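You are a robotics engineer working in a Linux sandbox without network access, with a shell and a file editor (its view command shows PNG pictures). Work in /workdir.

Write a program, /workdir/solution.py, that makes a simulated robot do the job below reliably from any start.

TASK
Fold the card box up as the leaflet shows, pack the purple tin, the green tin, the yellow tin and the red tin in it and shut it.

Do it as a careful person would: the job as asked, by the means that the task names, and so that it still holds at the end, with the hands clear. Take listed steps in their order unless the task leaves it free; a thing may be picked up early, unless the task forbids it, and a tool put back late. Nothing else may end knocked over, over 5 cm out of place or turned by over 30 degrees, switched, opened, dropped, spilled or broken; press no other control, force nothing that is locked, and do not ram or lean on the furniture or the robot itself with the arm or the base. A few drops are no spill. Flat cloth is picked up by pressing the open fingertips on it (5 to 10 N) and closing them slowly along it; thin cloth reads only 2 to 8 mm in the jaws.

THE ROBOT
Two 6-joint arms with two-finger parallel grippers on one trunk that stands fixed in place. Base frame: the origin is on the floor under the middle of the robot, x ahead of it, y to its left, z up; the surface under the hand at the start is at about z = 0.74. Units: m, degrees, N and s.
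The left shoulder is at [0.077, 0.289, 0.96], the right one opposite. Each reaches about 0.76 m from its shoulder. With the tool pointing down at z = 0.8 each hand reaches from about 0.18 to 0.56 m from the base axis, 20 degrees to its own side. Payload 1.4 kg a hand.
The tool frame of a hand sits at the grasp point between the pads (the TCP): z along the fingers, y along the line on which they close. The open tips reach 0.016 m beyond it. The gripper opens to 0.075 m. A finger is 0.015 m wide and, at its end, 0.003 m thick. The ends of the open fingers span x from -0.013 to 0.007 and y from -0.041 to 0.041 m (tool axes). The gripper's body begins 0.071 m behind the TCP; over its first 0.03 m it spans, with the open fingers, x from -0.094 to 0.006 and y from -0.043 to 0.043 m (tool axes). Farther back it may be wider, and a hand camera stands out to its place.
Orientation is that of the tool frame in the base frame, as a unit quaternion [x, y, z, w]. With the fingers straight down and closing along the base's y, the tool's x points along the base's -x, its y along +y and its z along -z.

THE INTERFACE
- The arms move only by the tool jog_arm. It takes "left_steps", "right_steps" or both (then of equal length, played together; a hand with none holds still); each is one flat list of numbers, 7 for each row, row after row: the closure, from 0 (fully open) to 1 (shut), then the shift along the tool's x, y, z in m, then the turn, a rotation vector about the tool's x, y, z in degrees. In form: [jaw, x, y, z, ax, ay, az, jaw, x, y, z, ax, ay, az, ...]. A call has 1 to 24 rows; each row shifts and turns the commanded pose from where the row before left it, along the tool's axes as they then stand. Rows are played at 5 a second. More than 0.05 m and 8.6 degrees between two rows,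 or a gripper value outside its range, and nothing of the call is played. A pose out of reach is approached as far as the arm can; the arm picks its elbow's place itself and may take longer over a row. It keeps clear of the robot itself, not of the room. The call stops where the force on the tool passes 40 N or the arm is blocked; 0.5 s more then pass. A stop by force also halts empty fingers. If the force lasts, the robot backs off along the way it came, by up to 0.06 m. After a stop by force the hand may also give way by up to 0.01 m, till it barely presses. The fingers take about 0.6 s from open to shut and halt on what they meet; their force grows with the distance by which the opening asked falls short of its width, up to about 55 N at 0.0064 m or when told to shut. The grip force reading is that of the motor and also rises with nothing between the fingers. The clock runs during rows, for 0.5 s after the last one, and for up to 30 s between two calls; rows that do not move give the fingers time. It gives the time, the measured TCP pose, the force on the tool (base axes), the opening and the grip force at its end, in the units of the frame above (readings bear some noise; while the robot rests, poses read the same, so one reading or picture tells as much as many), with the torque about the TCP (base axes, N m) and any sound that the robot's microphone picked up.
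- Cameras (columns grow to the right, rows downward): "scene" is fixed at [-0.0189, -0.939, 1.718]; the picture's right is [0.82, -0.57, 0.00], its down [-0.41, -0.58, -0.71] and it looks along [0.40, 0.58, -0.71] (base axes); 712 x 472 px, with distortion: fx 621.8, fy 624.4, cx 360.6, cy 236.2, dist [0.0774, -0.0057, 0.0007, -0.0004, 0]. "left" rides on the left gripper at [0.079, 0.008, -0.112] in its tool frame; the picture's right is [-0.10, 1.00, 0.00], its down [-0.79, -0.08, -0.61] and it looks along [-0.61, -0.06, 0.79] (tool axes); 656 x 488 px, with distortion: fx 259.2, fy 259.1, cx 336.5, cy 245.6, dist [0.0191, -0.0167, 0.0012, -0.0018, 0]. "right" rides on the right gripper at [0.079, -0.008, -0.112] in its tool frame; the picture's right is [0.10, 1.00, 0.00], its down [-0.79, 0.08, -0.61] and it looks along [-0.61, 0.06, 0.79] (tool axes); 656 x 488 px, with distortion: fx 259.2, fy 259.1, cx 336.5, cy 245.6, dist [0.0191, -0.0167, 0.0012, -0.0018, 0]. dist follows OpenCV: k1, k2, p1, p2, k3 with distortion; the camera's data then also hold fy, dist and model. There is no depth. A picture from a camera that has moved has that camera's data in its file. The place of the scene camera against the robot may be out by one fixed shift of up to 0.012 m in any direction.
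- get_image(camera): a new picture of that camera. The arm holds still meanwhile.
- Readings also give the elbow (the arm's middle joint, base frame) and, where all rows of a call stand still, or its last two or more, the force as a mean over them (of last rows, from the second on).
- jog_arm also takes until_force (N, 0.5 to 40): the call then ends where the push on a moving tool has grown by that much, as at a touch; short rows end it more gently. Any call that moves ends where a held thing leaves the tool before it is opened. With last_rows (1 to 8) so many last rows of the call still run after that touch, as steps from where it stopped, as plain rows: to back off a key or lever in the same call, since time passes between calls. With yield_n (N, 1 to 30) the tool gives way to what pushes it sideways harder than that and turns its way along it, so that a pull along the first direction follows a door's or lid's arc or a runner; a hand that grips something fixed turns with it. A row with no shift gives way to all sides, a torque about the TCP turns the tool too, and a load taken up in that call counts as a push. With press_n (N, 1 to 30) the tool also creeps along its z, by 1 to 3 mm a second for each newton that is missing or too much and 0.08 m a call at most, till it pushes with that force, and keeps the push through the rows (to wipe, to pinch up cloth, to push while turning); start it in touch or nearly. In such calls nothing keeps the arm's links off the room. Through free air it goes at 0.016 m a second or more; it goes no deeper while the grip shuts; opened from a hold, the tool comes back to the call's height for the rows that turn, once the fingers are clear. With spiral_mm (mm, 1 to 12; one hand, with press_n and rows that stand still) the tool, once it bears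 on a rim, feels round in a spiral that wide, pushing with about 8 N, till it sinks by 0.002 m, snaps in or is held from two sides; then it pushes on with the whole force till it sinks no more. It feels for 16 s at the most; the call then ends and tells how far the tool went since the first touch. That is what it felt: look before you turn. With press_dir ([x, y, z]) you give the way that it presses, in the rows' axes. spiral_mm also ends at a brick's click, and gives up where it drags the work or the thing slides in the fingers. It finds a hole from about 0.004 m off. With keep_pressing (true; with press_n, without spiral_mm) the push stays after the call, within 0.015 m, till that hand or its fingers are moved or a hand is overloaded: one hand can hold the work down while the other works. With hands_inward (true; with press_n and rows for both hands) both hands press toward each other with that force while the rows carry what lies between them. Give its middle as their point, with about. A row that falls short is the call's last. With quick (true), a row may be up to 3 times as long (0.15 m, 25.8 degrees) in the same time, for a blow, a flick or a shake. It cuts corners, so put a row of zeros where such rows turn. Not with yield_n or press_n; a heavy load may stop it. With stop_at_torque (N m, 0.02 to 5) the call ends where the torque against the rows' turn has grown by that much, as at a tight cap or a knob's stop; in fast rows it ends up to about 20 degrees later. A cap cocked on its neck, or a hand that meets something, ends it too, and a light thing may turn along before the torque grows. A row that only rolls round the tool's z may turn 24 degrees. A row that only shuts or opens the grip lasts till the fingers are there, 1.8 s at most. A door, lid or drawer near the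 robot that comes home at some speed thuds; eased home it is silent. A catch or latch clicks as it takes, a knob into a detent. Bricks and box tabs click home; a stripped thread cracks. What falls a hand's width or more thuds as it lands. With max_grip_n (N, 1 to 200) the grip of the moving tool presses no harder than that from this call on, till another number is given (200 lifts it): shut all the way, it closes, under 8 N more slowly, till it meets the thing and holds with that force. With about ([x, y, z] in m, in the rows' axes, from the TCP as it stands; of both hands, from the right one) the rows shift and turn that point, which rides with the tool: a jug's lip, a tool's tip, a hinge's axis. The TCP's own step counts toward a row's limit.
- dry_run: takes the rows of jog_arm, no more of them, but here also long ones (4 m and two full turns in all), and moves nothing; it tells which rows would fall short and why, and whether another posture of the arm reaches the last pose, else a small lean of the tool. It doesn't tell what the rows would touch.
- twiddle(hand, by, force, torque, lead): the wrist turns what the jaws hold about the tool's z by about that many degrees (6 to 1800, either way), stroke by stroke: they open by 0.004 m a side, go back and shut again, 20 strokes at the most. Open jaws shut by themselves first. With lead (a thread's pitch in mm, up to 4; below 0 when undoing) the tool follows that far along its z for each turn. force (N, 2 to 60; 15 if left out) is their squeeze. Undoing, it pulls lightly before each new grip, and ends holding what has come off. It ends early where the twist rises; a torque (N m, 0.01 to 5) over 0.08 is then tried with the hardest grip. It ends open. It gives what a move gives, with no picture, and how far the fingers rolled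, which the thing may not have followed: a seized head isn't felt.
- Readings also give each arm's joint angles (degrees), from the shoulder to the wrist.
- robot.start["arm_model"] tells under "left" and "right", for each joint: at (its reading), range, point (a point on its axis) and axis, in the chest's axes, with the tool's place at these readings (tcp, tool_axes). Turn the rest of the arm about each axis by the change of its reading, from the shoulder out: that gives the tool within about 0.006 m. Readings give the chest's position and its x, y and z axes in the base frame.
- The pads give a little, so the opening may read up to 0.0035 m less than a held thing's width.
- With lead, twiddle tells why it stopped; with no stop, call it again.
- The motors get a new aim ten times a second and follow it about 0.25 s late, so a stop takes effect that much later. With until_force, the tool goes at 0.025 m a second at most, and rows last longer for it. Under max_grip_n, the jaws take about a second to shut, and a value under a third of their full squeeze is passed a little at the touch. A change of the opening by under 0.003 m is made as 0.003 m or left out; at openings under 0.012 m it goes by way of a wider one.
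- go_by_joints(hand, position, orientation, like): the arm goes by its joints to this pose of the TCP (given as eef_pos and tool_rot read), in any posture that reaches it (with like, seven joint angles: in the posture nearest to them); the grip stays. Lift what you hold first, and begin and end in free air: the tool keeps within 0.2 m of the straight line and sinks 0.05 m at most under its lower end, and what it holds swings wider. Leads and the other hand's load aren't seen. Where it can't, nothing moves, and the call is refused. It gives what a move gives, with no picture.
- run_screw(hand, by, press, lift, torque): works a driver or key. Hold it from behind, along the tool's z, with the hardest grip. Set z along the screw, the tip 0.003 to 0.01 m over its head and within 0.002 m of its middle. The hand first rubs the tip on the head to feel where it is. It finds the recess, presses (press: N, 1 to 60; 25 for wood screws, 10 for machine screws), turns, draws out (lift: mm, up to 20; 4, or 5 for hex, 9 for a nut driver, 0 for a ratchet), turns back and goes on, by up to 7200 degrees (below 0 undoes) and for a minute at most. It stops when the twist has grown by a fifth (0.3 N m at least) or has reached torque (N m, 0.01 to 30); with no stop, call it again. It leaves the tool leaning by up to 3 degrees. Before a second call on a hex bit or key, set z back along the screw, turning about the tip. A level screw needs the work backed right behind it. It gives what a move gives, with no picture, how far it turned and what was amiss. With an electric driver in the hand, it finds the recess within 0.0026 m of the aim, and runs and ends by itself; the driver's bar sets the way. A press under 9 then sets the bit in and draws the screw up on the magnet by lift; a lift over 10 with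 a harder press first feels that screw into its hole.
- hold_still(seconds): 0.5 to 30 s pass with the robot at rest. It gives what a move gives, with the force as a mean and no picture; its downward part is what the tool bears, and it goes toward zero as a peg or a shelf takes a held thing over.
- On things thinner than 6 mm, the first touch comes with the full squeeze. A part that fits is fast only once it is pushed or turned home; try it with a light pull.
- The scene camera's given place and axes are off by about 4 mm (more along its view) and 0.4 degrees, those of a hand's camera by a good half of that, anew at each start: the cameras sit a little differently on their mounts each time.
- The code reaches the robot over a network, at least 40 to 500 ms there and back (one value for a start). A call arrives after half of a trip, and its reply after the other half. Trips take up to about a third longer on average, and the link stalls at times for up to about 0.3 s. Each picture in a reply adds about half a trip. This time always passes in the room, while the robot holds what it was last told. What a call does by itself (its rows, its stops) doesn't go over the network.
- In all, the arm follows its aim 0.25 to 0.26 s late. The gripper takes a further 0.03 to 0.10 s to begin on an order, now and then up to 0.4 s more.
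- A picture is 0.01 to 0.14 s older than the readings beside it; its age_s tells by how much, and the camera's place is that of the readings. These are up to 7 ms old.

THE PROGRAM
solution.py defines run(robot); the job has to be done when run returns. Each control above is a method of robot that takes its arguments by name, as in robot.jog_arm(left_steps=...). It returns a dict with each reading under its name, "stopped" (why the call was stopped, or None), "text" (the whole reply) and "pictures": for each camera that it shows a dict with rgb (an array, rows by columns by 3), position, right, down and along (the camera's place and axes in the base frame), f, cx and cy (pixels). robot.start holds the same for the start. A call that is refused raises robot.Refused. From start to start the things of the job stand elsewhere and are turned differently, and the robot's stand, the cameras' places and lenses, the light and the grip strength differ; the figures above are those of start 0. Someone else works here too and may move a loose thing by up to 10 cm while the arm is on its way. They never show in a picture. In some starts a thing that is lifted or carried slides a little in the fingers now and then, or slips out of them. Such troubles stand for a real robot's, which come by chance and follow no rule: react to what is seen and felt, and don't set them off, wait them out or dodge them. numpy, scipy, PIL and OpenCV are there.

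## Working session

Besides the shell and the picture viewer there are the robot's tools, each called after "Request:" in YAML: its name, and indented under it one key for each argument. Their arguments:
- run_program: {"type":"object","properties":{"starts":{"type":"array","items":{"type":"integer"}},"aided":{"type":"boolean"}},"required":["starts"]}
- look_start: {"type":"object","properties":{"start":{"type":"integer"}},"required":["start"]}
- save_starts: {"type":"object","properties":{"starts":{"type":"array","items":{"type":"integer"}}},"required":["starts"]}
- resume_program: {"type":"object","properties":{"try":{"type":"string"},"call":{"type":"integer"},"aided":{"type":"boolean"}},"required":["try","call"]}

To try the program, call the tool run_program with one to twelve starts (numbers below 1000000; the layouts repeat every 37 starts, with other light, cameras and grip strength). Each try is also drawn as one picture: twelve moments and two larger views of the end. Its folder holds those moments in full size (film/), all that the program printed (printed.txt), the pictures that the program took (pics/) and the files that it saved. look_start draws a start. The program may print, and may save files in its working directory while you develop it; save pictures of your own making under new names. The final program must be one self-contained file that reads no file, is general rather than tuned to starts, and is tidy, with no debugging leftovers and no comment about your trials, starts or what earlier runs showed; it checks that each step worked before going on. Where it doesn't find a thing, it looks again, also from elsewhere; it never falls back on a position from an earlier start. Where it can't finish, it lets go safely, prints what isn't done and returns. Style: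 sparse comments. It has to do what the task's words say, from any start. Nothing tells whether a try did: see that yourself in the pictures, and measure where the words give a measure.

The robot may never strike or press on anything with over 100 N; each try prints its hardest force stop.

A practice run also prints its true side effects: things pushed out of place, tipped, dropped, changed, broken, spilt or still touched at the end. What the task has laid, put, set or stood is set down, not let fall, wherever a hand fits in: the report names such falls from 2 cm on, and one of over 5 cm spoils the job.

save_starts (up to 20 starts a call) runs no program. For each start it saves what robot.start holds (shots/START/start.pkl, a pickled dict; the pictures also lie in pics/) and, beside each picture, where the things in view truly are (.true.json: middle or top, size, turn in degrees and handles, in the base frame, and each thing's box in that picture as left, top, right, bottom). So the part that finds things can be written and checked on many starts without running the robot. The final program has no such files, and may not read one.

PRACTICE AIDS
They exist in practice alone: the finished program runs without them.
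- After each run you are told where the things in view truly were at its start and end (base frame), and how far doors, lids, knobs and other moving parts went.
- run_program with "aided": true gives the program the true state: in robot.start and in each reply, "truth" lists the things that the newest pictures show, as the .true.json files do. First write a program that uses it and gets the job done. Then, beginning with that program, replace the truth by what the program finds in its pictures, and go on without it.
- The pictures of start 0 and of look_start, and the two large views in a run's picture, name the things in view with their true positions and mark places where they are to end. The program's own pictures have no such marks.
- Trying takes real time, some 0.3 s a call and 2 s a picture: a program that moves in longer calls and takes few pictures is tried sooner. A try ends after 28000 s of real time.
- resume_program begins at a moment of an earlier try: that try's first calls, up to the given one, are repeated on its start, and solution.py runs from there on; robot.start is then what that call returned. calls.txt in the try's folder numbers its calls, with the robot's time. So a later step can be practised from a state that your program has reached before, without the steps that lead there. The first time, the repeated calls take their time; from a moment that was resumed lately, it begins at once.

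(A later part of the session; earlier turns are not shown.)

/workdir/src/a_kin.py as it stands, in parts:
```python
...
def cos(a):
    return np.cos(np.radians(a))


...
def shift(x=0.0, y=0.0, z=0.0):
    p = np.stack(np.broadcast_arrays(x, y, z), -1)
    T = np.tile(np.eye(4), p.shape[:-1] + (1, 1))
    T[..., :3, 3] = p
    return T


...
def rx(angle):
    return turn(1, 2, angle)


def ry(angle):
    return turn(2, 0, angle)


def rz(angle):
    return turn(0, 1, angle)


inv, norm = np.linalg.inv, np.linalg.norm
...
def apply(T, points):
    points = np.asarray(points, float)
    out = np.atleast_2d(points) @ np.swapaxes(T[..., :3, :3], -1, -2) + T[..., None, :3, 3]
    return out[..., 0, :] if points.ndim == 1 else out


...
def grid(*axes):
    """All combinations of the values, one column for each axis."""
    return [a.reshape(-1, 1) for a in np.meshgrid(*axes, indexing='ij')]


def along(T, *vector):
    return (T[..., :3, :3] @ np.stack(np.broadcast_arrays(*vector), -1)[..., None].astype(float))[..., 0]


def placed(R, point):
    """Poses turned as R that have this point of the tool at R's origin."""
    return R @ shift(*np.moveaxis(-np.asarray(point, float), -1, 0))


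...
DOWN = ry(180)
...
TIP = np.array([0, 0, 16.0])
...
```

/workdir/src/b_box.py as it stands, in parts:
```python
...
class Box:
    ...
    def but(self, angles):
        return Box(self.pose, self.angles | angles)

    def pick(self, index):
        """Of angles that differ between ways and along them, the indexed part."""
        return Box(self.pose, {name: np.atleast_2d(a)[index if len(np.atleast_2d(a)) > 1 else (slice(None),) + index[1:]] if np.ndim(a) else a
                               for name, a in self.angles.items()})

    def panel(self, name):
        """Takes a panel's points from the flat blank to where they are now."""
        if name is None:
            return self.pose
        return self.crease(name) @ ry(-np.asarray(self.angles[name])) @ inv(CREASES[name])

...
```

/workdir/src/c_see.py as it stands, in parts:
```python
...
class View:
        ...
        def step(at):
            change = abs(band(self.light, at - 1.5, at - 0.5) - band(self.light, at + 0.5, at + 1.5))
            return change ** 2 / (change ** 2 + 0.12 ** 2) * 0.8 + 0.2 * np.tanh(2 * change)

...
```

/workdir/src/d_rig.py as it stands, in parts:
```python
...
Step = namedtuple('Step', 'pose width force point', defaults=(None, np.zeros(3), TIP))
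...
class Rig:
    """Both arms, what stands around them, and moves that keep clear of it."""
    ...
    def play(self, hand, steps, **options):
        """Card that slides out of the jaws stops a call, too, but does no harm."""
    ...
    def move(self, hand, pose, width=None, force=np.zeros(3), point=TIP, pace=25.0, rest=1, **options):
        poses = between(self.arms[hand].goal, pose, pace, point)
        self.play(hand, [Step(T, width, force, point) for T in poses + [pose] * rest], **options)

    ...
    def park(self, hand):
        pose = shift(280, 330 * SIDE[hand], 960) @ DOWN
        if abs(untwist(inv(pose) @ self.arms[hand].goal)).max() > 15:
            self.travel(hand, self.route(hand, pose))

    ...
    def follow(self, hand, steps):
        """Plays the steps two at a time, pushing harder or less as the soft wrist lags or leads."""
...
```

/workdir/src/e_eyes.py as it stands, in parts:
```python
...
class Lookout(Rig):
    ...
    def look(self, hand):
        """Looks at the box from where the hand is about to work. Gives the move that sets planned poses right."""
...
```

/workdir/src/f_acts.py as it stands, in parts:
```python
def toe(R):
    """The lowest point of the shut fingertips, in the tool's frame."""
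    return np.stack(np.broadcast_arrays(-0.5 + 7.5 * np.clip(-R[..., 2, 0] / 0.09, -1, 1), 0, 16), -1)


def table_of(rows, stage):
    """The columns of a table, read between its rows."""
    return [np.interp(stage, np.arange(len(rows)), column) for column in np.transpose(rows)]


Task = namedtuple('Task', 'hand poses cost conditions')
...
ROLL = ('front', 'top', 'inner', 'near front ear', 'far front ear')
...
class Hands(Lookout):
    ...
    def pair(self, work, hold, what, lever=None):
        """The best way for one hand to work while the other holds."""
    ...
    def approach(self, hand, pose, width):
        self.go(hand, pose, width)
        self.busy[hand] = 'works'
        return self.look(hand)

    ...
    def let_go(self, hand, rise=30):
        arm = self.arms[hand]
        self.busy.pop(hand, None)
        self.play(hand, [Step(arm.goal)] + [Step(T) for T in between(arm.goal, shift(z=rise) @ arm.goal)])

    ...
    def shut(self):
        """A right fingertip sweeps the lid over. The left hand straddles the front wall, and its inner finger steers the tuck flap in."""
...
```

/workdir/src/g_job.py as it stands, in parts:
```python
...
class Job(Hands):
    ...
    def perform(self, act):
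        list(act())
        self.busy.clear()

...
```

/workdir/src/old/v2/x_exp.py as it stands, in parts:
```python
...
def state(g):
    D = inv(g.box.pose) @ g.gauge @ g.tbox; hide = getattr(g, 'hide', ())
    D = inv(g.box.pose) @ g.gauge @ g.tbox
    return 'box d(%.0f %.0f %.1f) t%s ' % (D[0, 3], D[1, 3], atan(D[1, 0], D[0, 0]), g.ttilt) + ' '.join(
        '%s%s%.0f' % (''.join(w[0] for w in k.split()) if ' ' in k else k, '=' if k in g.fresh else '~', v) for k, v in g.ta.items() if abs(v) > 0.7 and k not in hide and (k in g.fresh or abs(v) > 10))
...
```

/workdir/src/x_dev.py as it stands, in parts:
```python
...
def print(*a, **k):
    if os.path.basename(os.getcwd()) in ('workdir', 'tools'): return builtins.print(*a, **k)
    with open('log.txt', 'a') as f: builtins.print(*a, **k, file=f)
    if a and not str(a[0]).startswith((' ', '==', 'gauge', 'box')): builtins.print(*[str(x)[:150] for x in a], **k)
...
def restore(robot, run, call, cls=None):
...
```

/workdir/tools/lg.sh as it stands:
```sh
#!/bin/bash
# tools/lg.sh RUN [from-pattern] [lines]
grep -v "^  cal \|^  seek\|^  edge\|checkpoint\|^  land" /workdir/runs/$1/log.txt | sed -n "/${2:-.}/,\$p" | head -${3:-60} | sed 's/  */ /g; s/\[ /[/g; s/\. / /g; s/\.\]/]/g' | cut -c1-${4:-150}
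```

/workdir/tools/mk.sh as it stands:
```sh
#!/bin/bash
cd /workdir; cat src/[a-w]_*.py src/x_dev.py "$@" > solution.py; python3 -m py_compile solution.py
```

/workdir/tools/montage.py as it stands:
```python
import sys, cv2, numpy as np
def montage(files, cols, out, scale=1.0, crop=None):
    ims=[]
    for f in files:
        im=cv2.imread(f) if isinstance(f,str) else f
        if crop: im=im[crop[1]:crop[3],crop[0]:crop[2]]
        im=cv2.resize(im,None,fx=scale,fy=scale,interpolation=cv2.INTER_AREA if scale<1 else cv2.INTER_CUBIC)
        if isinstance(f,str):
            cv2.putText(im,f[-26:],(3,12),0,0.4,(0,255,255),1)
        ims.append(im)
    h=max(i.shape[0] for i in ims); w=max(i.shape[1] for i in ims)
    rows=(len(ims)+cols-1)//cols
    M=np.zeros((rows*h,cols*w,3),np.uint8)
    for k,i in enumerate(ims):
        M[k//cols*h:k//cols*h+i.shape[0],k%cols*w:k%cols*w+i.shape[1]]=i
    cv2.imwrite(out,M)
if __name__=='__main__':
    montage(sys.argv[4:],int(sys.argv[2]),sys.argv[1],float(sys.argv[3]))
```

```bash
cd /workdir; tools/lg.sh 074_start14 "== shut the lid" 70 170 | tail -n +12; grep checkpoint runs/074_start14/log.txt | tr '\n' ' ' | sed 's/  checkpoint//g'; ls runs/074_start14/pics | tail -44 | grep png | tr '\n' ' '
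```

```text
 astray right True [-0.4 0.1 4.2 -4.7 -2.3 -0.6]
 astray right False [0.2 -0.5 0.6 -0.3 -0.5 -0 ]
 astray left True [0.2 0.5 -0.5 0.3 -0.3 -0.2]
 astray left False [0 0.5 -0.4 0.6 -0.3 -0.3]
 inspect #737 left 242/284 83/95 fix [-1.5 7.4 -0.3] d(-2 -0 0.1) inner=94/96~ back=28/30 lid=25/23 nw=96/79 fw=89/95
== shut the lid
 plan shut the lid 1.37 cost 0.24 work 1.37 hold 1.50 gap 1.54
 v [0] roll [0] tilt [38] [24] cant [0] L [0] [0] [0]
 look #740 left 161/190 fix [-3.9 2.5 0.7] d(1 -2 -0.3) nw=96/79 fw=92/95
 lag right 24 [3 12 -15] [-2 16 -27]
STOP right stopped in row 3 (right hand): the force on the tool passed its limit at 44 N (the readings are from after the stop); the commanded pose is now the measured on
shut the lid: the right arm was stopped
 astray right True [-0.4 -1.5 0.2 0.5 0.5 -0.1]
 astray right False [-0.1 -0.9 0.5 -0.3 0.4 0.3]
 inspect #764 right 202/289 62/115 fix [-1.7 7.9 0.7] d(-2 8 -0.3) front=83/90 inner=89/97 back=58/30~ lid=27/36 nw=96/76 fw=89/95
 astray right False [-0.1 0.5 0.9 4.2 -0.8 -0.3]
 astray right False [-0.1 0.5 0.7 4.4 -0.9 -0.1]
 inspect #768 right 146/198 23/65 fix [0.4 10 1.3] d(-3 6 -0.6) front=84/90 inner=100/97 back=63/30~ lid=9/100 tuck=58/111 nw=96/76 fw=89/95
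 astray right False [0.1 1.2 0 0.4 5.7 -1.5]
 astray right False [0 0.8 0.5 0.1 6 -1.4]
 inspect #772 right 71/101 54/81 fix [-4.2 11.9 -1.6] d(-1 4 0.2) front=86/90 inner=94/97 back=7/30~ lid=86/98 tuck=60/79 nw=96/76 fw=89/95
== shut the lid
 plan shut the lid 1.50 cost 0.24 work 1.50 hold 1.50 gap 1.55
 v [0] roll [0] tilt [38] [24] cant [0] L [0] [0] [0]
 astray left True [-0.5 -0.4 1.1 -1.6 -2 -0.2]
 astray left False [0.1 -0.3 0.4 -0.5 -0.6 -0.1]
 look #777 left 120/178 fix [-2.2 5.1 1 ] d(1 -1 -0.3) inner=94/97 lid=86/54 tuck=59/64 nw=95/76 fw=89/95
 lag right 0 [4 4 6] [-2 -0 -0]
 swept d(1 -1 -0.3) nbe=81 inner=97 back=9 nw=76 front=90 lid=52 fw=95
STOP left stopped in row 3 (left hand): the held thing left the tool; the commanded pose is now the measured one
STOP left stopped in row 3 (left hand): the held thing left the tool; the commanded pose is now the measured one
 horn d(2 -0 0.5) nbe=81 inner=97 back=10 front=90 lid=50
 lag right 0 [5 8 6] [-1 -0 -0]
 lag right 2 [3 6 7] [2 1 -1]
 down d(2 -0 0.5) nbe=81 inner=97 back=10 front=90 lid=50
 in d(2 1 0.6) nbe=81 inner=97 back=10 front=90 lid=50
 lag right 0 [7 15 12] [-0 -0 -1]
shut the lid: the right hand is held up
 astray right True [0.1 0.6 -1.4 1.1 0.1 0.6]
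 astray right False [0 0.3 -0.7 -0.1 0 0.5]
 inspect #824 right 239/289 66/90 fix [4.8 -1.9 -0.2] d(-3 3 -0.1) back=10/10~ lid=49/49 tuck=64/64 ns=93/89 nw=96/76
== shut the lid
 plan shut the lid 1.50 cost 0.24 work 1.50 hold 1.50 gap 1.55
 v [0] roll [0] tilt [38] [24] cant [0] L [0] [0] [0]
 astray left True [0.2 0.2 -0.1 0.3 0.6 0.4]
 astray left False [0.2 -0.1 0.2 0.3 0.6 0.5]
 look #829 left 149/180 fix [-3.7 3.9 0.6] d(1 -1 -0.3) nw=96/76
 swept d(2 -0 -0.3) ns=89 nw=30 lid=103 fbe=146 fw=133
STOP left stopped in row 3 (left hand): the held thing left the tool; the commanded pose is now the measured one
STOP left stopped in row 3 (left hand): the held thing left the tool; the commanded pose is now the measured one
 horn d(1 0 -0.4) ns=89 nw=30 lid=102 fw=126
 down d(1 0 -0.4) ns=89 nw=3 lid=108 fw=103
 in d(1 0 -0.4) ns=89 nw=-18 lid=108 fw=104
 lag right 0 [-3 -14 -22] [1 4 -19]
shut the lid: the right hand is held up
 astray right True [0.2 0.7 -1.3 1.9 0.1 0.2]
 astray right False [-0.2 0.1 0 0.2 0.1 0.2]
 inspect #876 right 187/279 61/121 fix [-0.5 8.5 0.2] d(-1 4 0.4) front=86/90 top=77/82 back=31/10~ lid=62/71 tuck=64/26 ns=94/89 nw=96/5
 inspect right no fit
 223 cpu 6  301 cpu 75  336 cpu 84  366 cpu 90  400 cpu 96  421 cpu 99  438 cpu 102  460 cpu 104  488 cpu 107  511 cpu 109  548 cpu 116  571 cpu 119  596 cpu 122  630 cpu 127  646 cpu 127  661 cpu 128  678 cpu 129  695 cpu 129  737 cpu 136  772 cpu 148  824 cpu 153  880 cpu 164 751_left.png 769_left.png 778_left.png 790_left.png 794_left.png 818_right.png 822_right.png 826_right.png 831_left.png 850_left.png 858_left.png 862_left.png 869_left.png 879_right.png 884_left.png 903_left.png 911_left.png 915_left.png 922_left.png 932_right.png 934_right.png 936_right.png 
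```

View /workdir/runs/074_start14/film.png

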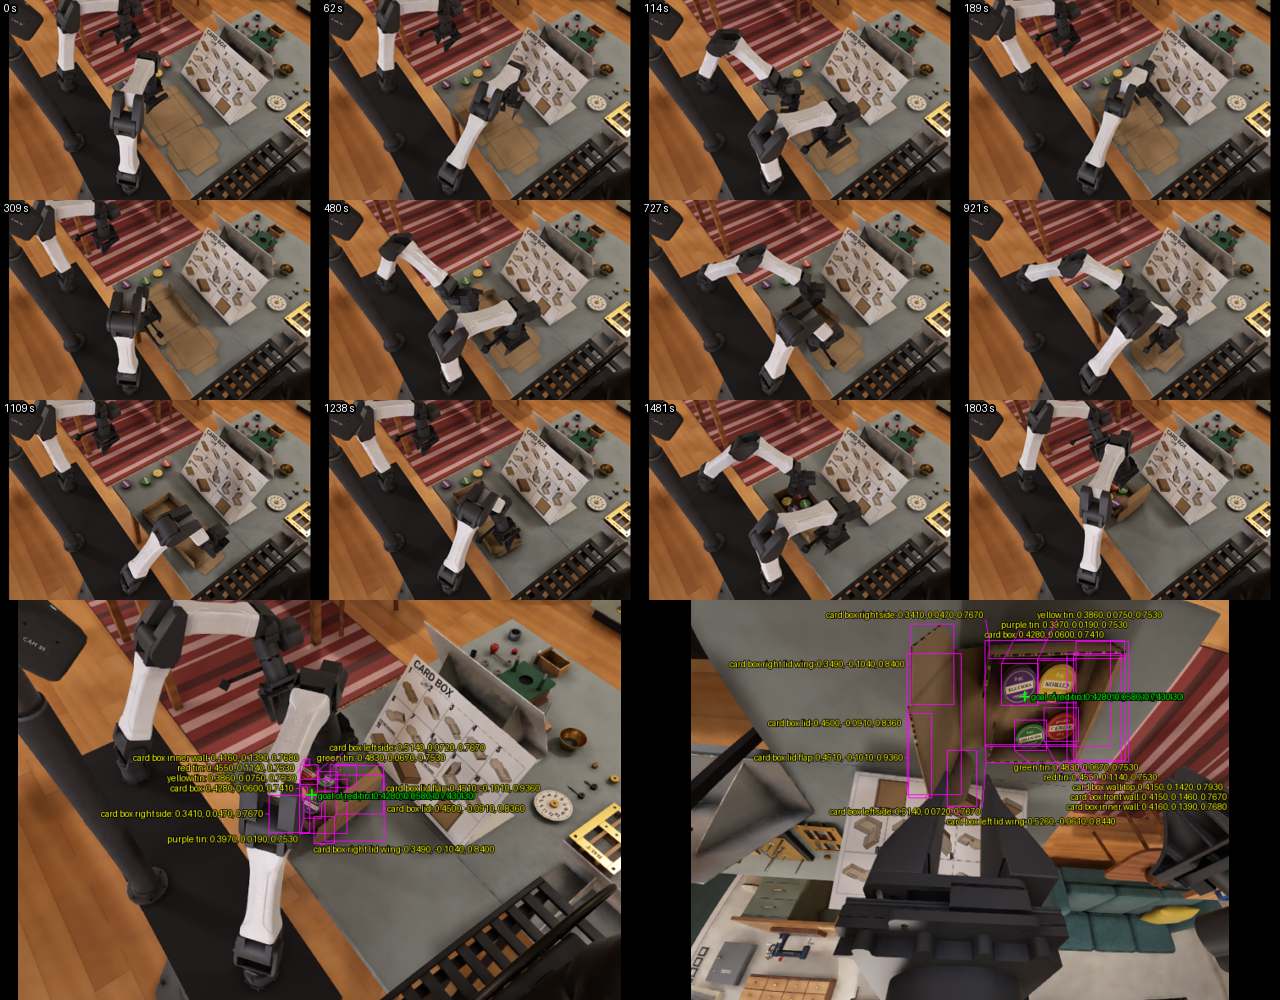

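```bash
cd /workdir
P=runs/074_start14/pics; python3 tools/montage.py tmp/m.png 2 1 $P/751_left.png $P/769_left.png $P/778_left.png $P/790_left.png
```

```text
(no output)
```

View /workdir/tmp/m.png

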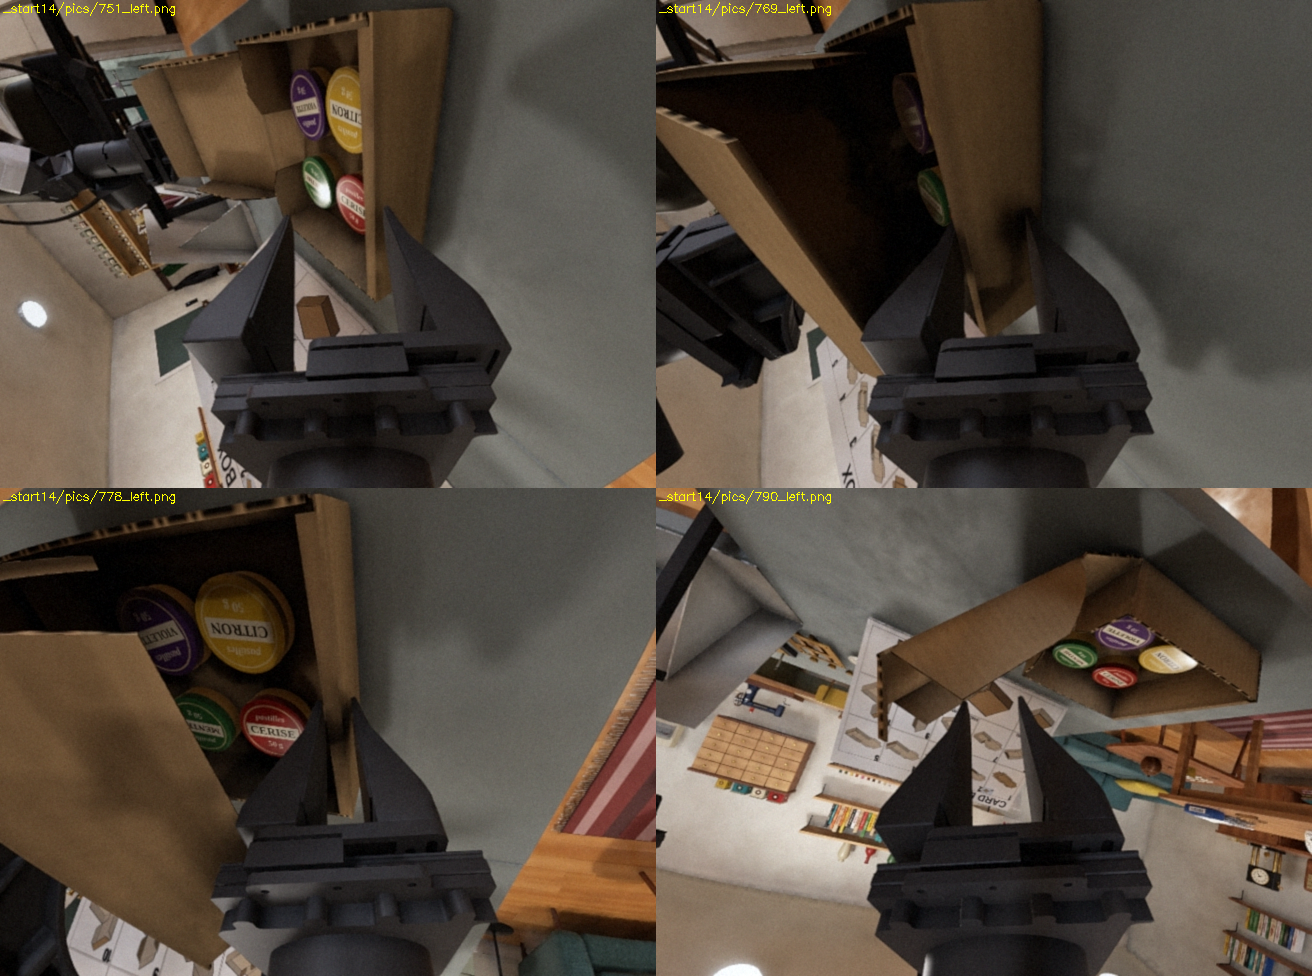

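```bash
cd /workdir; mkdir -p src/old/v4; cp src/*.py src/old/v4/
tools/e <<'E'
cut('f', "# The back wall's and the lid's angles;", "class Hands", '''# The back wall's and the lid's angles; the fingertip's place along the lid, its distance from it and its push; the tool's tilt.
SHUTTING = np.array([(0, 0, 205, 42, 0, 38), (0, 0, 160, 34, 0, 38), (50, 3, 135, 12, 0.5, 38), (68, 6, 115, 2, 1, 38), (84, 10, 95, 1, 1.5, 38),
                     (90, 28, 80, 1, 2.5, 38), (90, 47, 72, 0, 3, 34), (90, 69, 70, 0, 3.5, 25), (90, 81, 70, 0, 11, 20), (90, 93, 70, 0, 11, 10)], float)


''')
cut('f', "    def shut(self):", None, '''    def shut(self):
        """A right fingertip sweeps the lid over and holds it ajar while a left finger pushes the tuck flap in behind the front wall."""
        stage = np.arange(0, len(SHUTTING) - 0.9, 0.25)
        back, lid, r, off, push, tilt = table_of(np.maximum(SHUTTING, [self.box.angles['back'], self.box.angles['lid'], 0, 0, 0, 0]), stage)
        box = self.box.but(dict(back=back, lid=lid))
        F = box.panel('lid')
        v, roll, most, cant = grid([-20, 0, 20], [0, 90, 180], [26, 32, 38], [-24, -12, 0, 12, 24])
        R = self.box.pose @ rx(np.minimum(tilt, most)) @ ry(cant) @ rz(roll) @ DOWN
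        R[..., :3, 3] = (F @ shift(v, -137.7 - r, -off - 2 * (stage < 6)))[..., :3, 3]
        poses, force = placed(R, TIP), along(F, 0, 0, push)
        key = np.arange(0, len(stage), 4)
        work = Task('right', poses[:, key], abs(cant) / 100 + abs(v) / 200 + (38 - most) / 60,
                    dict(width=0, force=force[key], box=box.pick((slice(None), key)), touch=('lid', 'tuck')))
        ajar = self.box.but(dict(back=90, lid=69))
        y, tip, shove = table_of([(114, 15, 0), (104, 15, 1), (94, 15, 2.5), (84, 21, 4), (75, 30, 5)], np.arange(0, 4.1, 0.5))
        u, facing, lean = grid([-20, 0, 20], [0, 180], [-24, -12, 0, 12, 24])
        R = self.box.pose @ shift(u, y, 59) @ rx(-tip) @ ry(lean) @ rz(facing) @ DOWN
        tucks, shove = placed(R, toe(R)), along(self.box.pose, 0, -shove, 0.3 * shove)
        conditions = dict(width=0, force=shove[::4], box=ajar.but(dict(tuck=np.array([60, 75, 100]))), touch=ROLL + ('lid', 'tuck'))
        i, pose = self.pair(work, Task('left', tucks[:, ::4], abs(u) / 100 + abs(lean) / 60, conditions), 'shut the lid')
        j = np.argmin(abs(tucks[:, 0] - pose).sum((1, 2)))
        yield
        print('  v', v[i], 'roll', roll[i], 'tilt', most[i], 'cant', cant[i], 'L', u[j], facing[j], lean[j])  #d
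        self.park('left')
        fix = self.approach('right', shift(z=30) @ poses[i, 0], 0)
        steps = [Step(T, 0, f) for T, f in zip(fix @ poses[i], force)]
        before, loose = self.box.pose, self.box.angles
        self.follow('right', steps[:29] + steps[28:29] * 3)
        self.box.angles = loose | dict(back=90, lid=69)
        try:
            pose = self.box.pose @ inv(before)
            fix = self.approach('left', shift(z=15) @ pose @ tucks[j, 0], 0) @ pose
            tucks = [Step(T, 0, f) for T, f in zip(fix @ tucks[j], shove)]
            self.play('left', tucks[:1] * 2)
            for k in (1, 3, 5, 7):
                self.play('right', [steps[28]._replace(force=steps[28].force * (1 + k / 5))] * 2)
                self.follow('left', tucks[k:k + 2])
                print('  push', k, self.tips(), self.state('left'))  #d
            self.follow('left', tucks[-1:] * 4)
            print('  pushed', self.tips(), self.state('left'))  #d
            self.follow('right', steps[29:33] + steps[32:33] * 2)
            print('  down', self.tips(), self.state('left'))  #d
            self.play('left', [step._replace(force=np.zeros(3)) for step in tucks[-3::-2]])
            print('  off', self.tips(), self.state('left'))  #d
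            self.follow('right', steps[33:] + steps[-1:] * 2)
            print('  home', self.tips(), self.state('left'))  #d
            self.let_go('right', 100)
        except Trouble:
            self.box.angles = loose | dict(back=30, lid=35)
            raise
''')
sub('x', "def _planned(", """def _tips(g):
    return ' '.join('%s%s F%s' % (h[0], apply(inv(g.box.pose) @ a.pose, TIP).round(), (g.box.pose[:3, :3].T @ a.force).round()) for h, a in g.arms.items())
Rig.tips = _tips
def _planned(""")
E
cat > tmp/r.py <<'E'
def run(robot):
    g = restore(robot, '074_start14', 695)
    try: g.perform(g.shut)
    except Trouble as t: print(t)
    print('  end', g.state('left'), g.ta)
E
tools/mk.sh tmp/r.py; sed -n 1,3p runs/074_start14/calls.txt; tail -n 2 runs/074_start14/calls.txt; grep -n get_image runs/074_start14/calls.txt | awk -F: '$1>485 && $1<505 || $1>680 && $1<705'
```

```text
1 0.2 s get_image
2 0.8 s get_image
3 7.9 s jog_arm
883 1800.2 s jog_arm
884 1802.5 s jog_arm
488:488 1072.6 s get_image
490:490 1078.1 s get_image
685:685 1468.9 s get_image
695:695 1486.7 s get_image
698:698 1494.6 s get_image
```

Request:
resume_program:
  try: "074_start14"
  call: 695
  aided: true

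```text
start 14: the program ran to its end; ended at 1554 s after 49 calls; force stops 0; side effects: tin box lid is still touched; picture: runs/075_start14/film.png
truly, at the start (base frame, m): card box middle [0.42, -0.063, 0.741], turned 176.0 degrees; purple tin middle [0.335, 0.222, 0.75], turned -83.0 degrees; card box inside top [0.42, -0.065, 0.743], turned 176.0 degrees; green tin middle [0.441, 0.176, 0.75], turned -104.0 degrees; yellow tin middle [0.526, 0.184, 0.75], turned -70.0 degrees; red tin middle [0.612, 0.214, 0.75], turned 82.0 degrees; card box right side middle [0.308, -0.056, 0.741], turned to 0.0 degrees (shut 90.0, open 0.0); card box right back ear middle [0.301, -0.168, 0.741], turned to 0.0 degrees (shut 90.0, open 0.0); card box right front ear middle [0.315, 0.056, 0.741], turned to -0.0 degrees (shut 90.0, open 0.0); card box inner wall middle [0.431, 0.106, 0.741], turned to -0.0 degrees (shut 90.0, open 0.0); card box back wall middle [0.413, -0.175, 0.741], turned to -0.0 degrees (shut 90.0, open 0.0); card box right lid wing middle [0.304, -0.279, 0.741], turned to 0.0 degrees (shut 90.0, open 0.0); card box front wall middle [0.427, 0.049, 0.741], turned to -0.0 degrees (shut 90.0, open 0.0); card box wall top middle [0.429, 0.078, 0.741], turned to -0.0 degrees (shut 90.0, open 0.0); card box lid middle [0.406, -0.282, 0.741], turned to 0.0 degrees (shut 90.0, open 0.0); card box left side middle [0.532, -0.07, 0.741], turned to 0.0 degrees (shut 90.0, open 0.0)
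truly, at the end (base frame, m): card box middle [0.411, 0.103, 0.741], turned 179.0 degrees; purple tin middle [0.372, 0.069, 0.753], turned -81.0 degrees; card box inside top [0.41, 0.101, 0.743], turned 179.0 degrees; green tin middle [0.445, 0.063, 0.753], turned -101.0 degrees; yellow tin middle [0.372, 0.128, 0.753], turned -97.0 degrees; red tin middle [0.447, 0.128, 0.753], turned 84.0 degrees; card box lid middle [0.409, 0.016, 0.874], turned to 5.9 degrees (shut 90.0, open 0.0); card box wall top middle [0.412, 0.186, 0.793], turned to 82.7 degrees (shut 90.0, open 0.0); card box inner wall middle [0.412, 0.183, 0.768], turned to 96.5 degrees (shut 90.0, open 0.0); card box front wall middle [0.412, 0.19, 0.767], turned to 89.5 degrees (shut 90.0, open 0.0); card box lid flap middle [0.409, 0.037, 0.966], turned to 57.1 degrees (shut 90.0, open 0.0); card box right lid wing middle [0.329, 0.037, 0.877], turned to 95.4 degrees (shut 90.0, open 0.0); card box right front ear middle [0.354, 0.187, 0.768], turned to 89.8 degrees (shut 90.0, open 0.0); card box left lid wing middle [0.489, 0.034, 0.877], turned to 95.4 degrees (shut 90.0, open 0.0); card box right side middle [0.323, 0.104, 0.767], turned to 88.7 degrees (shut 90.0, open 0.0); card box left side middle [0.498, 0.101, 0.767], turned to 88.8 degrees (shut 90.0, open 0.0)
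truly, parts that move: card box right side turns from 90 (shut) to 0 (open) degrees: 0 at the start, 0 to 89.9 on the way, 88.7 at the end; card box right back ear turns from 90 (shut) to 0 (open) degrees: 0 at the start, -0.4 to 148.8 on the way, 90 at the end; card box right front ear turns from 90 (shut) to 0 (open) degrees: -0 at the start, -0 to 128 on the way, 89.8 at the end; card box inner wall turns from 90 (shut) to 0 (open) degrees: -0 at the start, -0 to 122.4 on the way, 96.5 at the end; card box back wall turns from 90 (shut) to 0 (open) degrees: -0 at the start, -0.3 to 90.5 on the way, 90.5 at the end; card box right lid wing turns from 90 (shut) to 0 (open) degrees: 0 at the start, 0 to 169.2 on the way, 95.4 at the end; card box front wall turns from 90 (shut) to 0 (open) degrees: -0 at the start, -0.1 to 91.7 on the way, 89.5 at the end; card box wall top turns from 90 (shut) to 0 (open) degrees: -0 at the start, -0.1 to 84.6 on the way, 82.7 at the end
```

```bash
cd /workdir; tools/lg.sh 075_start14 . 50 260
```

```text
 plan shut the lid 0.77 cost 0.10 work 0.77 hold 1.25 gap 2.53
 v [0] roll [0] tilt [32] cant [0] L [0] [0] [0]
 look #698 right 209/259 fix [-2.9 -2.1 0.8] d(1 1 0.2) front=86/90 fw=89/96
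 look #716 left 89/182 fix [-1.1 -4.1 0.5] d(1 67 -2.6) inner=90/96 lid=69/4 nbe=84/90 fbe=81/90
 push 1 l[4 102 62] F[2 0 0] r[2 -25 75] F[2 3 -0] d(1 63 0.2) nbe=90 inner=96 front=90 lid=4 fbe=90
 lag left 0 [-3 9 -5] [1 -1 -0]
 push 3 l[3 87 64] F[1 -1 -0] r[2 -25 75] F[1 1 -2] d(1 63 0.2) nbe=90 inner=96 front=90 lid=4 fbe=90
 lag left 0 [-4 14 -8] [-2 1 -1]
 push 5 l[4 72 67] F[-2 1 -1] r[1 -26 73] F[-1 1 -1] d(1 63 0.1) nbe=90 inner=96 front=90 lid=4 fbe=90 fw=95
 lag left 0 [-4 15 -11] [1 -0 -1]
 push 7 l[4 62 70] F[1 -0 -1] r[0 -26 72] F[0 1 -2] d(1 64 0.2) nbe=89 inner=96 front=90 lid=4 fbe=90 fw=95
 lag left 0 [-4 16 -11] [0 0 -1]
 lag left 2 [-3 11 -8] [1 0 -1]
 pushed l[3 66 67] F[1 0 -1] r[0 -26 72] F[0 1 -1] d(1 64 0.2) nbe=89 inner=96 front=90 lid=4 fbe=89 fw=95
 lag right 0 [-0 6 9] [2 3 -0]
 lag right 2 [-1 6 11] [3 3 -1]
 lag right 4 [-2 2 8] [3 3 -0]
 down l[3 66 67] F[1 0 -1] r[2 -20 58] F[3 3 -0] d(2 68 1.1) nbe=90 inner=96 front=90 lid=6 fbe=90
 off l[-0 114 59] F[-3 1 1] r[2 -20 58] F[1 2 -1] d(2 68 1.2) nbe=90 inner=96 front=90 lid=6 fbe=90
 lag right 0 [1 12 12] [2 3 -2]
 lag right 2 [-1 4 9] [2 3 -2]
 lag right 4 [-1 5 9] [1 2 -1]
 home l[-0 115 60] F[0 0 1] r[2 -21 42] F[1 2 -1] d(2 79 2.9) nbe=90 inner=96 front=90 lid=9 fbe=90
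 end d(3 80 3.1) inner=96 front=90 lid=6 tuck=57 fw=95 {'near side': 88.7, 'near back ear': 90.0, 'near front ear': 89.8, 'inner': 96.5, 'back': 90.5, 'near wing': 95.4, 'front': 89.5, 'top': 82.7, 'lid': 5.9, 'far side': 88.8, 'tuck': 57.1, 'far back ear': 90
```

```bash
cd /workdir
tools/e <<'E'
cut('f', "        ajar = self.box.but(dict(back=90, lid=69))", None, '''        # The left hand first straddles the front wall and then pushes: place, tilt, opening, force inward and up.
        y, z, tip, gape, shove, lift = np.transpose([(75, 51, 45, 28, 0, -7), (114, 59, 15, 0, 0, 0), (109, 59, 15, 0, 0.5, 0), (104, 59, 15, 0, 1, 0),
                                                     (99, 59, 15, 0, 2, 0.5), (94, 59, 15, 0, 2.5, 1), (89, 59, 18, 0, 3, 1), (84, 59, 21, 0, 3.5, 1),
                                                     (79, 59, 25, 0, 4, 1), (75, 59, 30, 0, 4.5, 1)])
        u, facing, lean = grid([-20, 0, 20], [0, 180], [-24, -12, 0, 12, 24])
        R = self.box.pose @ shift(u, y, z) @ rx(-tip) @ ry(lean) @ rz(facing) @ DOWN
        point = toe(R) - (cos(facing) * gape / 2)[..., None] * [0, 1, 0]
        tucks, shove, key = placed(R, point), along(self.box.pose, 0, -shove, lift), [0, 1, 5, 9]
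        ajar = self.box.but(dict(back=90, lid=np.array([58, 69, 69, 69]), tuck=np.array([60, 60, 75, 100])))
        conditions = dict(width=gape[key], force=shove[key], box=ajar, touch=ROLL + ('lid', 'tuck'))
        i, pose = self.pair(work, Task('left', tucks[:, key], abs(u) / 100 + abs(lean) / 60, conditions), 'shut the lid')
        j = np.argmin(abs(tucks[:, 0] - pose).sum((1, 2)))
        yield
        print('  v', v[i], 'roll', roll[i], 'tilt', most[i], 'cant', cant[i], 'L', u[j], facing[j], lean[j])  #d
        steps = [Step(T, 0, f) for T, f in zip(self.approach('right', shift(z=30) @ poses[i, 0], 0) @ poses[i], force)]
        tucks = self.approach('left', shift(z=40) @ pose, gape[0] + 16) @ tucks[j]
        self.move('left', shift(z=6) @ tucks[0], pace=10)
        self.play('left', [Step(tucks[0], gape[0], shove[0], point[j, 0])] * 4)
        loose = self.box.angles
        try:
            self.follow('right', steps[:27] + steps[26:27])
            print('  swept', self.tips(), self.state('left'))  #d
            self.play('right', [steps[26]._replace(force=np.array([0, 0, -3]))] * 2)
            self.move('left', shift(z=8) @ tucks[0] @ shift(z=-35), gape[0] + 8, pace=10)
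            self.follow('right', steps[27:29] + steps[28:29] * 2)
            self.box.angles = loose | dict(back=90, lid=69)
            self.move('left', tucks[1], 0, pace=12, rest=2)
            tucks = [Step(T, 0, f) for T, f in zip(self.look('left') @ tucks, shove)]
            for k in (2, 4, 6, 8):
                self.play('right', [steps[28]._replace(force=steps[28].force * (1 + k / 6))] * 2)
                self.follow('left', tucks[k:k + 2])
                print('  push', k, self.tips(), self.state('left'))  #d
            self.follow('left', tucks[-1:] * 4)
            print('  pushed', self.tips(), self.state('left'))  #d
            self.follow('right', steps[29:33] + steps[32:33] * 2)
            print('  down', self.tips(), self.state('left'))  #d
            self.play('left', [step._replace(force=np.zeros(3)) for step in tucks[-3:0:-2]])
            print('  off', self.tips(), self.state('left'))  #d
            self.follow('right', steps[33:] + steps[-1:] * 2)
            print('  home', self.tips(), self.state('left'))  #d
            self.let_go('right', 100)
        except Trouble:
            self.box.angles = loose | dict(back=30, lid=35)
            raise
''')
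E
sed -i "s/g.state('left'), g.ta)/g.state('left'))/" tmp/r.py; tools/mk.sh tmp/r.py
```

```text
(no output)
```

Request:
resume_program:
  try: "074_start14"
  call: 695
  aided: true

```text
start 14: the program ran to its end; ended at 1560 s after 54 calls; force stops 0; side effects: none; picture: runs/076_start14/film.png
truly, at the start (base frame, m): card box middle [0.42, -0.063, 0.741], turned 176.0 degrees; purple tin middle [0.335, 0.222, 0.75], turned -83.0 degrees; card box inside top [0.42, -0.065, 0.743], turned 176.0 degrees; green tin middle [0.441, 0.176, 0.75], turned -104.0 degrees; yellow tin middle [0.526, 0.184, 0.75], turned -70.0 degrees; red tin middle [0.612, 0.214, 0.75], turned 82.0 degrees; card box right side middle [0.308, -0.056, 0.741], turned to 0.0 degrees (shut 90.0, open 0.0); card box right back ear middle [0.301, -0.168, 0.741], turned to 0.0 degrees (shut 90.0, open 0.0); card box right front ear middle [0.315, 0.056, 0.741], turned to -0.0 degrees (shut 90.0, open 0.0); card box inner wall middle [0.431, 0.106, 0.741], turned to -0.0 degrees (shut 90.0, open 0.0); card box back wall middle [0.413, -0.175, 0.741], turned to -0.0 degrees (shut 90.0, open 0.0); card box right lid wing middle [0.304, -0.279, 0.741], turned to 0.0 degrees (shut 90.0, open 0.0); card box front wall middle [0.427, 0.049, 0.741], turned to -0.0 degrees (shut 90.0, open 0.0); card box wall top middle [0.429, 0.078, 0.741], turned to -0.0 degrees (shut 90.0, open 0.0); card box lid middle [0.406, -0.282, 0.741], turned to 0.0 degrees (shut 90.0, open 0.0); card box left side middle [0.532, -0.07, 0.741], turned to 0.0 degrees (shut 90.0, open 0.0)
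truly, at the end (base frame, m): card box middle [0.405, 0.045, 0.741], turned 177.0 degrees; card box inside top [0.405, 0.043, 0.743], turned 177.0 degrees; card box wall top middle [0.41, 0.128, 0.793], turned to 82.6 degrees (shut 90.0, open 0.0); card box front wall middle [0.41, 0.131, 0.767], turned to 89.5 degrees (shut 90.0, open 0.0); card box inner wall middle [0.41, 0.124, 0.768], turned to 96.6 degrees (shut 90.0, open 0.0); card box lid flap middle [0.41, 0.12, 0.765], turned to 85.3 degrees (shut 90.0, open 0.0); card box right front ear middle [0.353, 0.131, 0.767], turned to 89.6 degrees (shut 90.0, open 0.0); card box lid middle [0.405, 0.038, 0.789], turned to 94.5 degrees (shut 90.0, open 0.0); card box right lid wing middle [0.325, 0.045, 0.769], turned to 94.9 degrees (shut 90.0, open 0.0); card box right side middle [0.319, 0.05, 0.767], turned to 89.7 degrees (shut 90.0, open 0.0); card box left side middle [0.492, 0.039, 0.767], turned to 89.7 degrees (shut 90.0, open 0.0); card box back wall middle [0.4, -0.043, 0.767], turned to 87.7 degrees (shut 90.0, open 0.0); card box right back ear middle [0.342, -0.035, 0.767], turned to 89.7 degrees (shut 90.0, open 0.0); box leaflet middle [0.735, -0.094, 0.873], turned -92.0 degrees
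truly, parts that move: card box right side turns from 90 (shut) to 0 (open) degrees: 0 at the start, 0 to 89.7 on the way, 89.7 at the end; card box right back ear turns from 90 (shut) to 0 (open) degrees: 0 at the start, 0 to 90.2 on the way, 89.7 at the end; card box right front ear turns from 90 (shut) to 0 (open) degrees: -0 at the start, -0 to 89.8 on the way, 89.6 at the end; card box inner wall turns from 90 (shut) to 0 (open) degrees: -0 at the start, -0 to 96.6 on the way, 96.6 at the end; card box back wall turns from 90 (shut) to 0 (open) degrees: -0 at the start, -0 to 90.5 on the way, 87.7 at the end; card box right lid wing turns from 90 (shut) to 0 (open) degrees: 0 at the start, 0 to 95.4 on the way, 94.9 at the end; card box front wall turns from 90 (shut) to 0 (open) degrees: -0 at the start, -0 to 89.5 on the way, 89.5 at the end; card box wall top turns from 90 (shut) to 0 (open) degrees: -0 at the start, -0 to 82.7 on the way, 82.6 at the end
```

```bash
cd /workdir; tools/lg.sh 076_start14 . 50 260
```

```text
 plan shut the lid 0.77 cost 0.10 work 0.77 hold 1.07 gap 2.53
 v [0] roll [0] tilt [32] cant [0] L [0] [0] [0]
 look #697 right 217/278 fix [-2.2 -2.3 0.7] d(1 1 0.0) front=86/90 inner=90/96
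 look #699 left 196/212 fix [1.3 2 -0.1] d(-0 -0 -0.1) inner=90/96 fw=90/96
 swept l[5 98 30] F[1 -0 -1] r[1 -26 93] F[3 2 -3] d(0 20 0.5) nbe=90 inner=96 back=90 front=90 lid=46 fw=95
 look #722 left 88/188 fix [-1.3 -1.2 0.3] d(2 21 1.0) inner=90/96 lid=70/62 nbe=84/90
 push 2 l[2 112 57] F[1 -3 0] r[-0 -22 76] F[-1 2 -6] d(0 20 0.5) nbe=90 inner=96 front=90 lid=63 tuck=71
 push 4 l[2 99 59] F[3 -4 1] r[-0 -22 77] F[1 3 -7] d(0 20 0.5) nbe=90 inner=96 front=90 lid=63 tuck=90
 push 6 l[2 87 59] F[1 -3 2] r[-0 -22 77] F[-1 3 -10] d(0 20 0.5) nbe=90 inner=96 front=90 lid=62 tuck=104
 push 8 l[2 75 59] F[2 -1 1] r[-0 -22 77] F[0 4 -9] d(0 20 0.5) nbe=90 inner=96 front=90 lid=62 tuck=114
 pushed l[2 74 59] F[3 -2 2] r[-0 -22 77] F[0 4 -10] d(0 20 0.5) nbe=90 inner=96 front=90 lid=62 tuck=114
 lag right 2 [0 -3 -4] [-1 6 -22]
 lag right 4 [-0 -3 -4] [-3 6 -23]
 down l[4 80 55] F[2 -5 4] r[-1 -16 70] F[-3 6 -23] d(0 20 0.5) nbe=90 inner=96 front=90 lid=72 tuck=122 fbe=90
 off l[3 114 57] F[-3 0 2] r[0 -19 56] F[0 -0 -6] d(0 20 0.5) nbe=90 inner=96 front=90 lid=92 tuck=88 fbe=90
 lag right 2 [-0 -0 -1] [0 2 -18]
 lag right 4 [-0 -0 -1] [-3 0 -20]
 home l[3 114 57] F[-2 1 1] r[-1 -18 52] F[-3 0 -20] d(0 20 0.5) nbe=90 inner=97 front=90 lid=94 tuck=85 fbe=90
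 end d(0 20 0.5) inner=97 front=90 lid=94 tuck=85 fw=95
```

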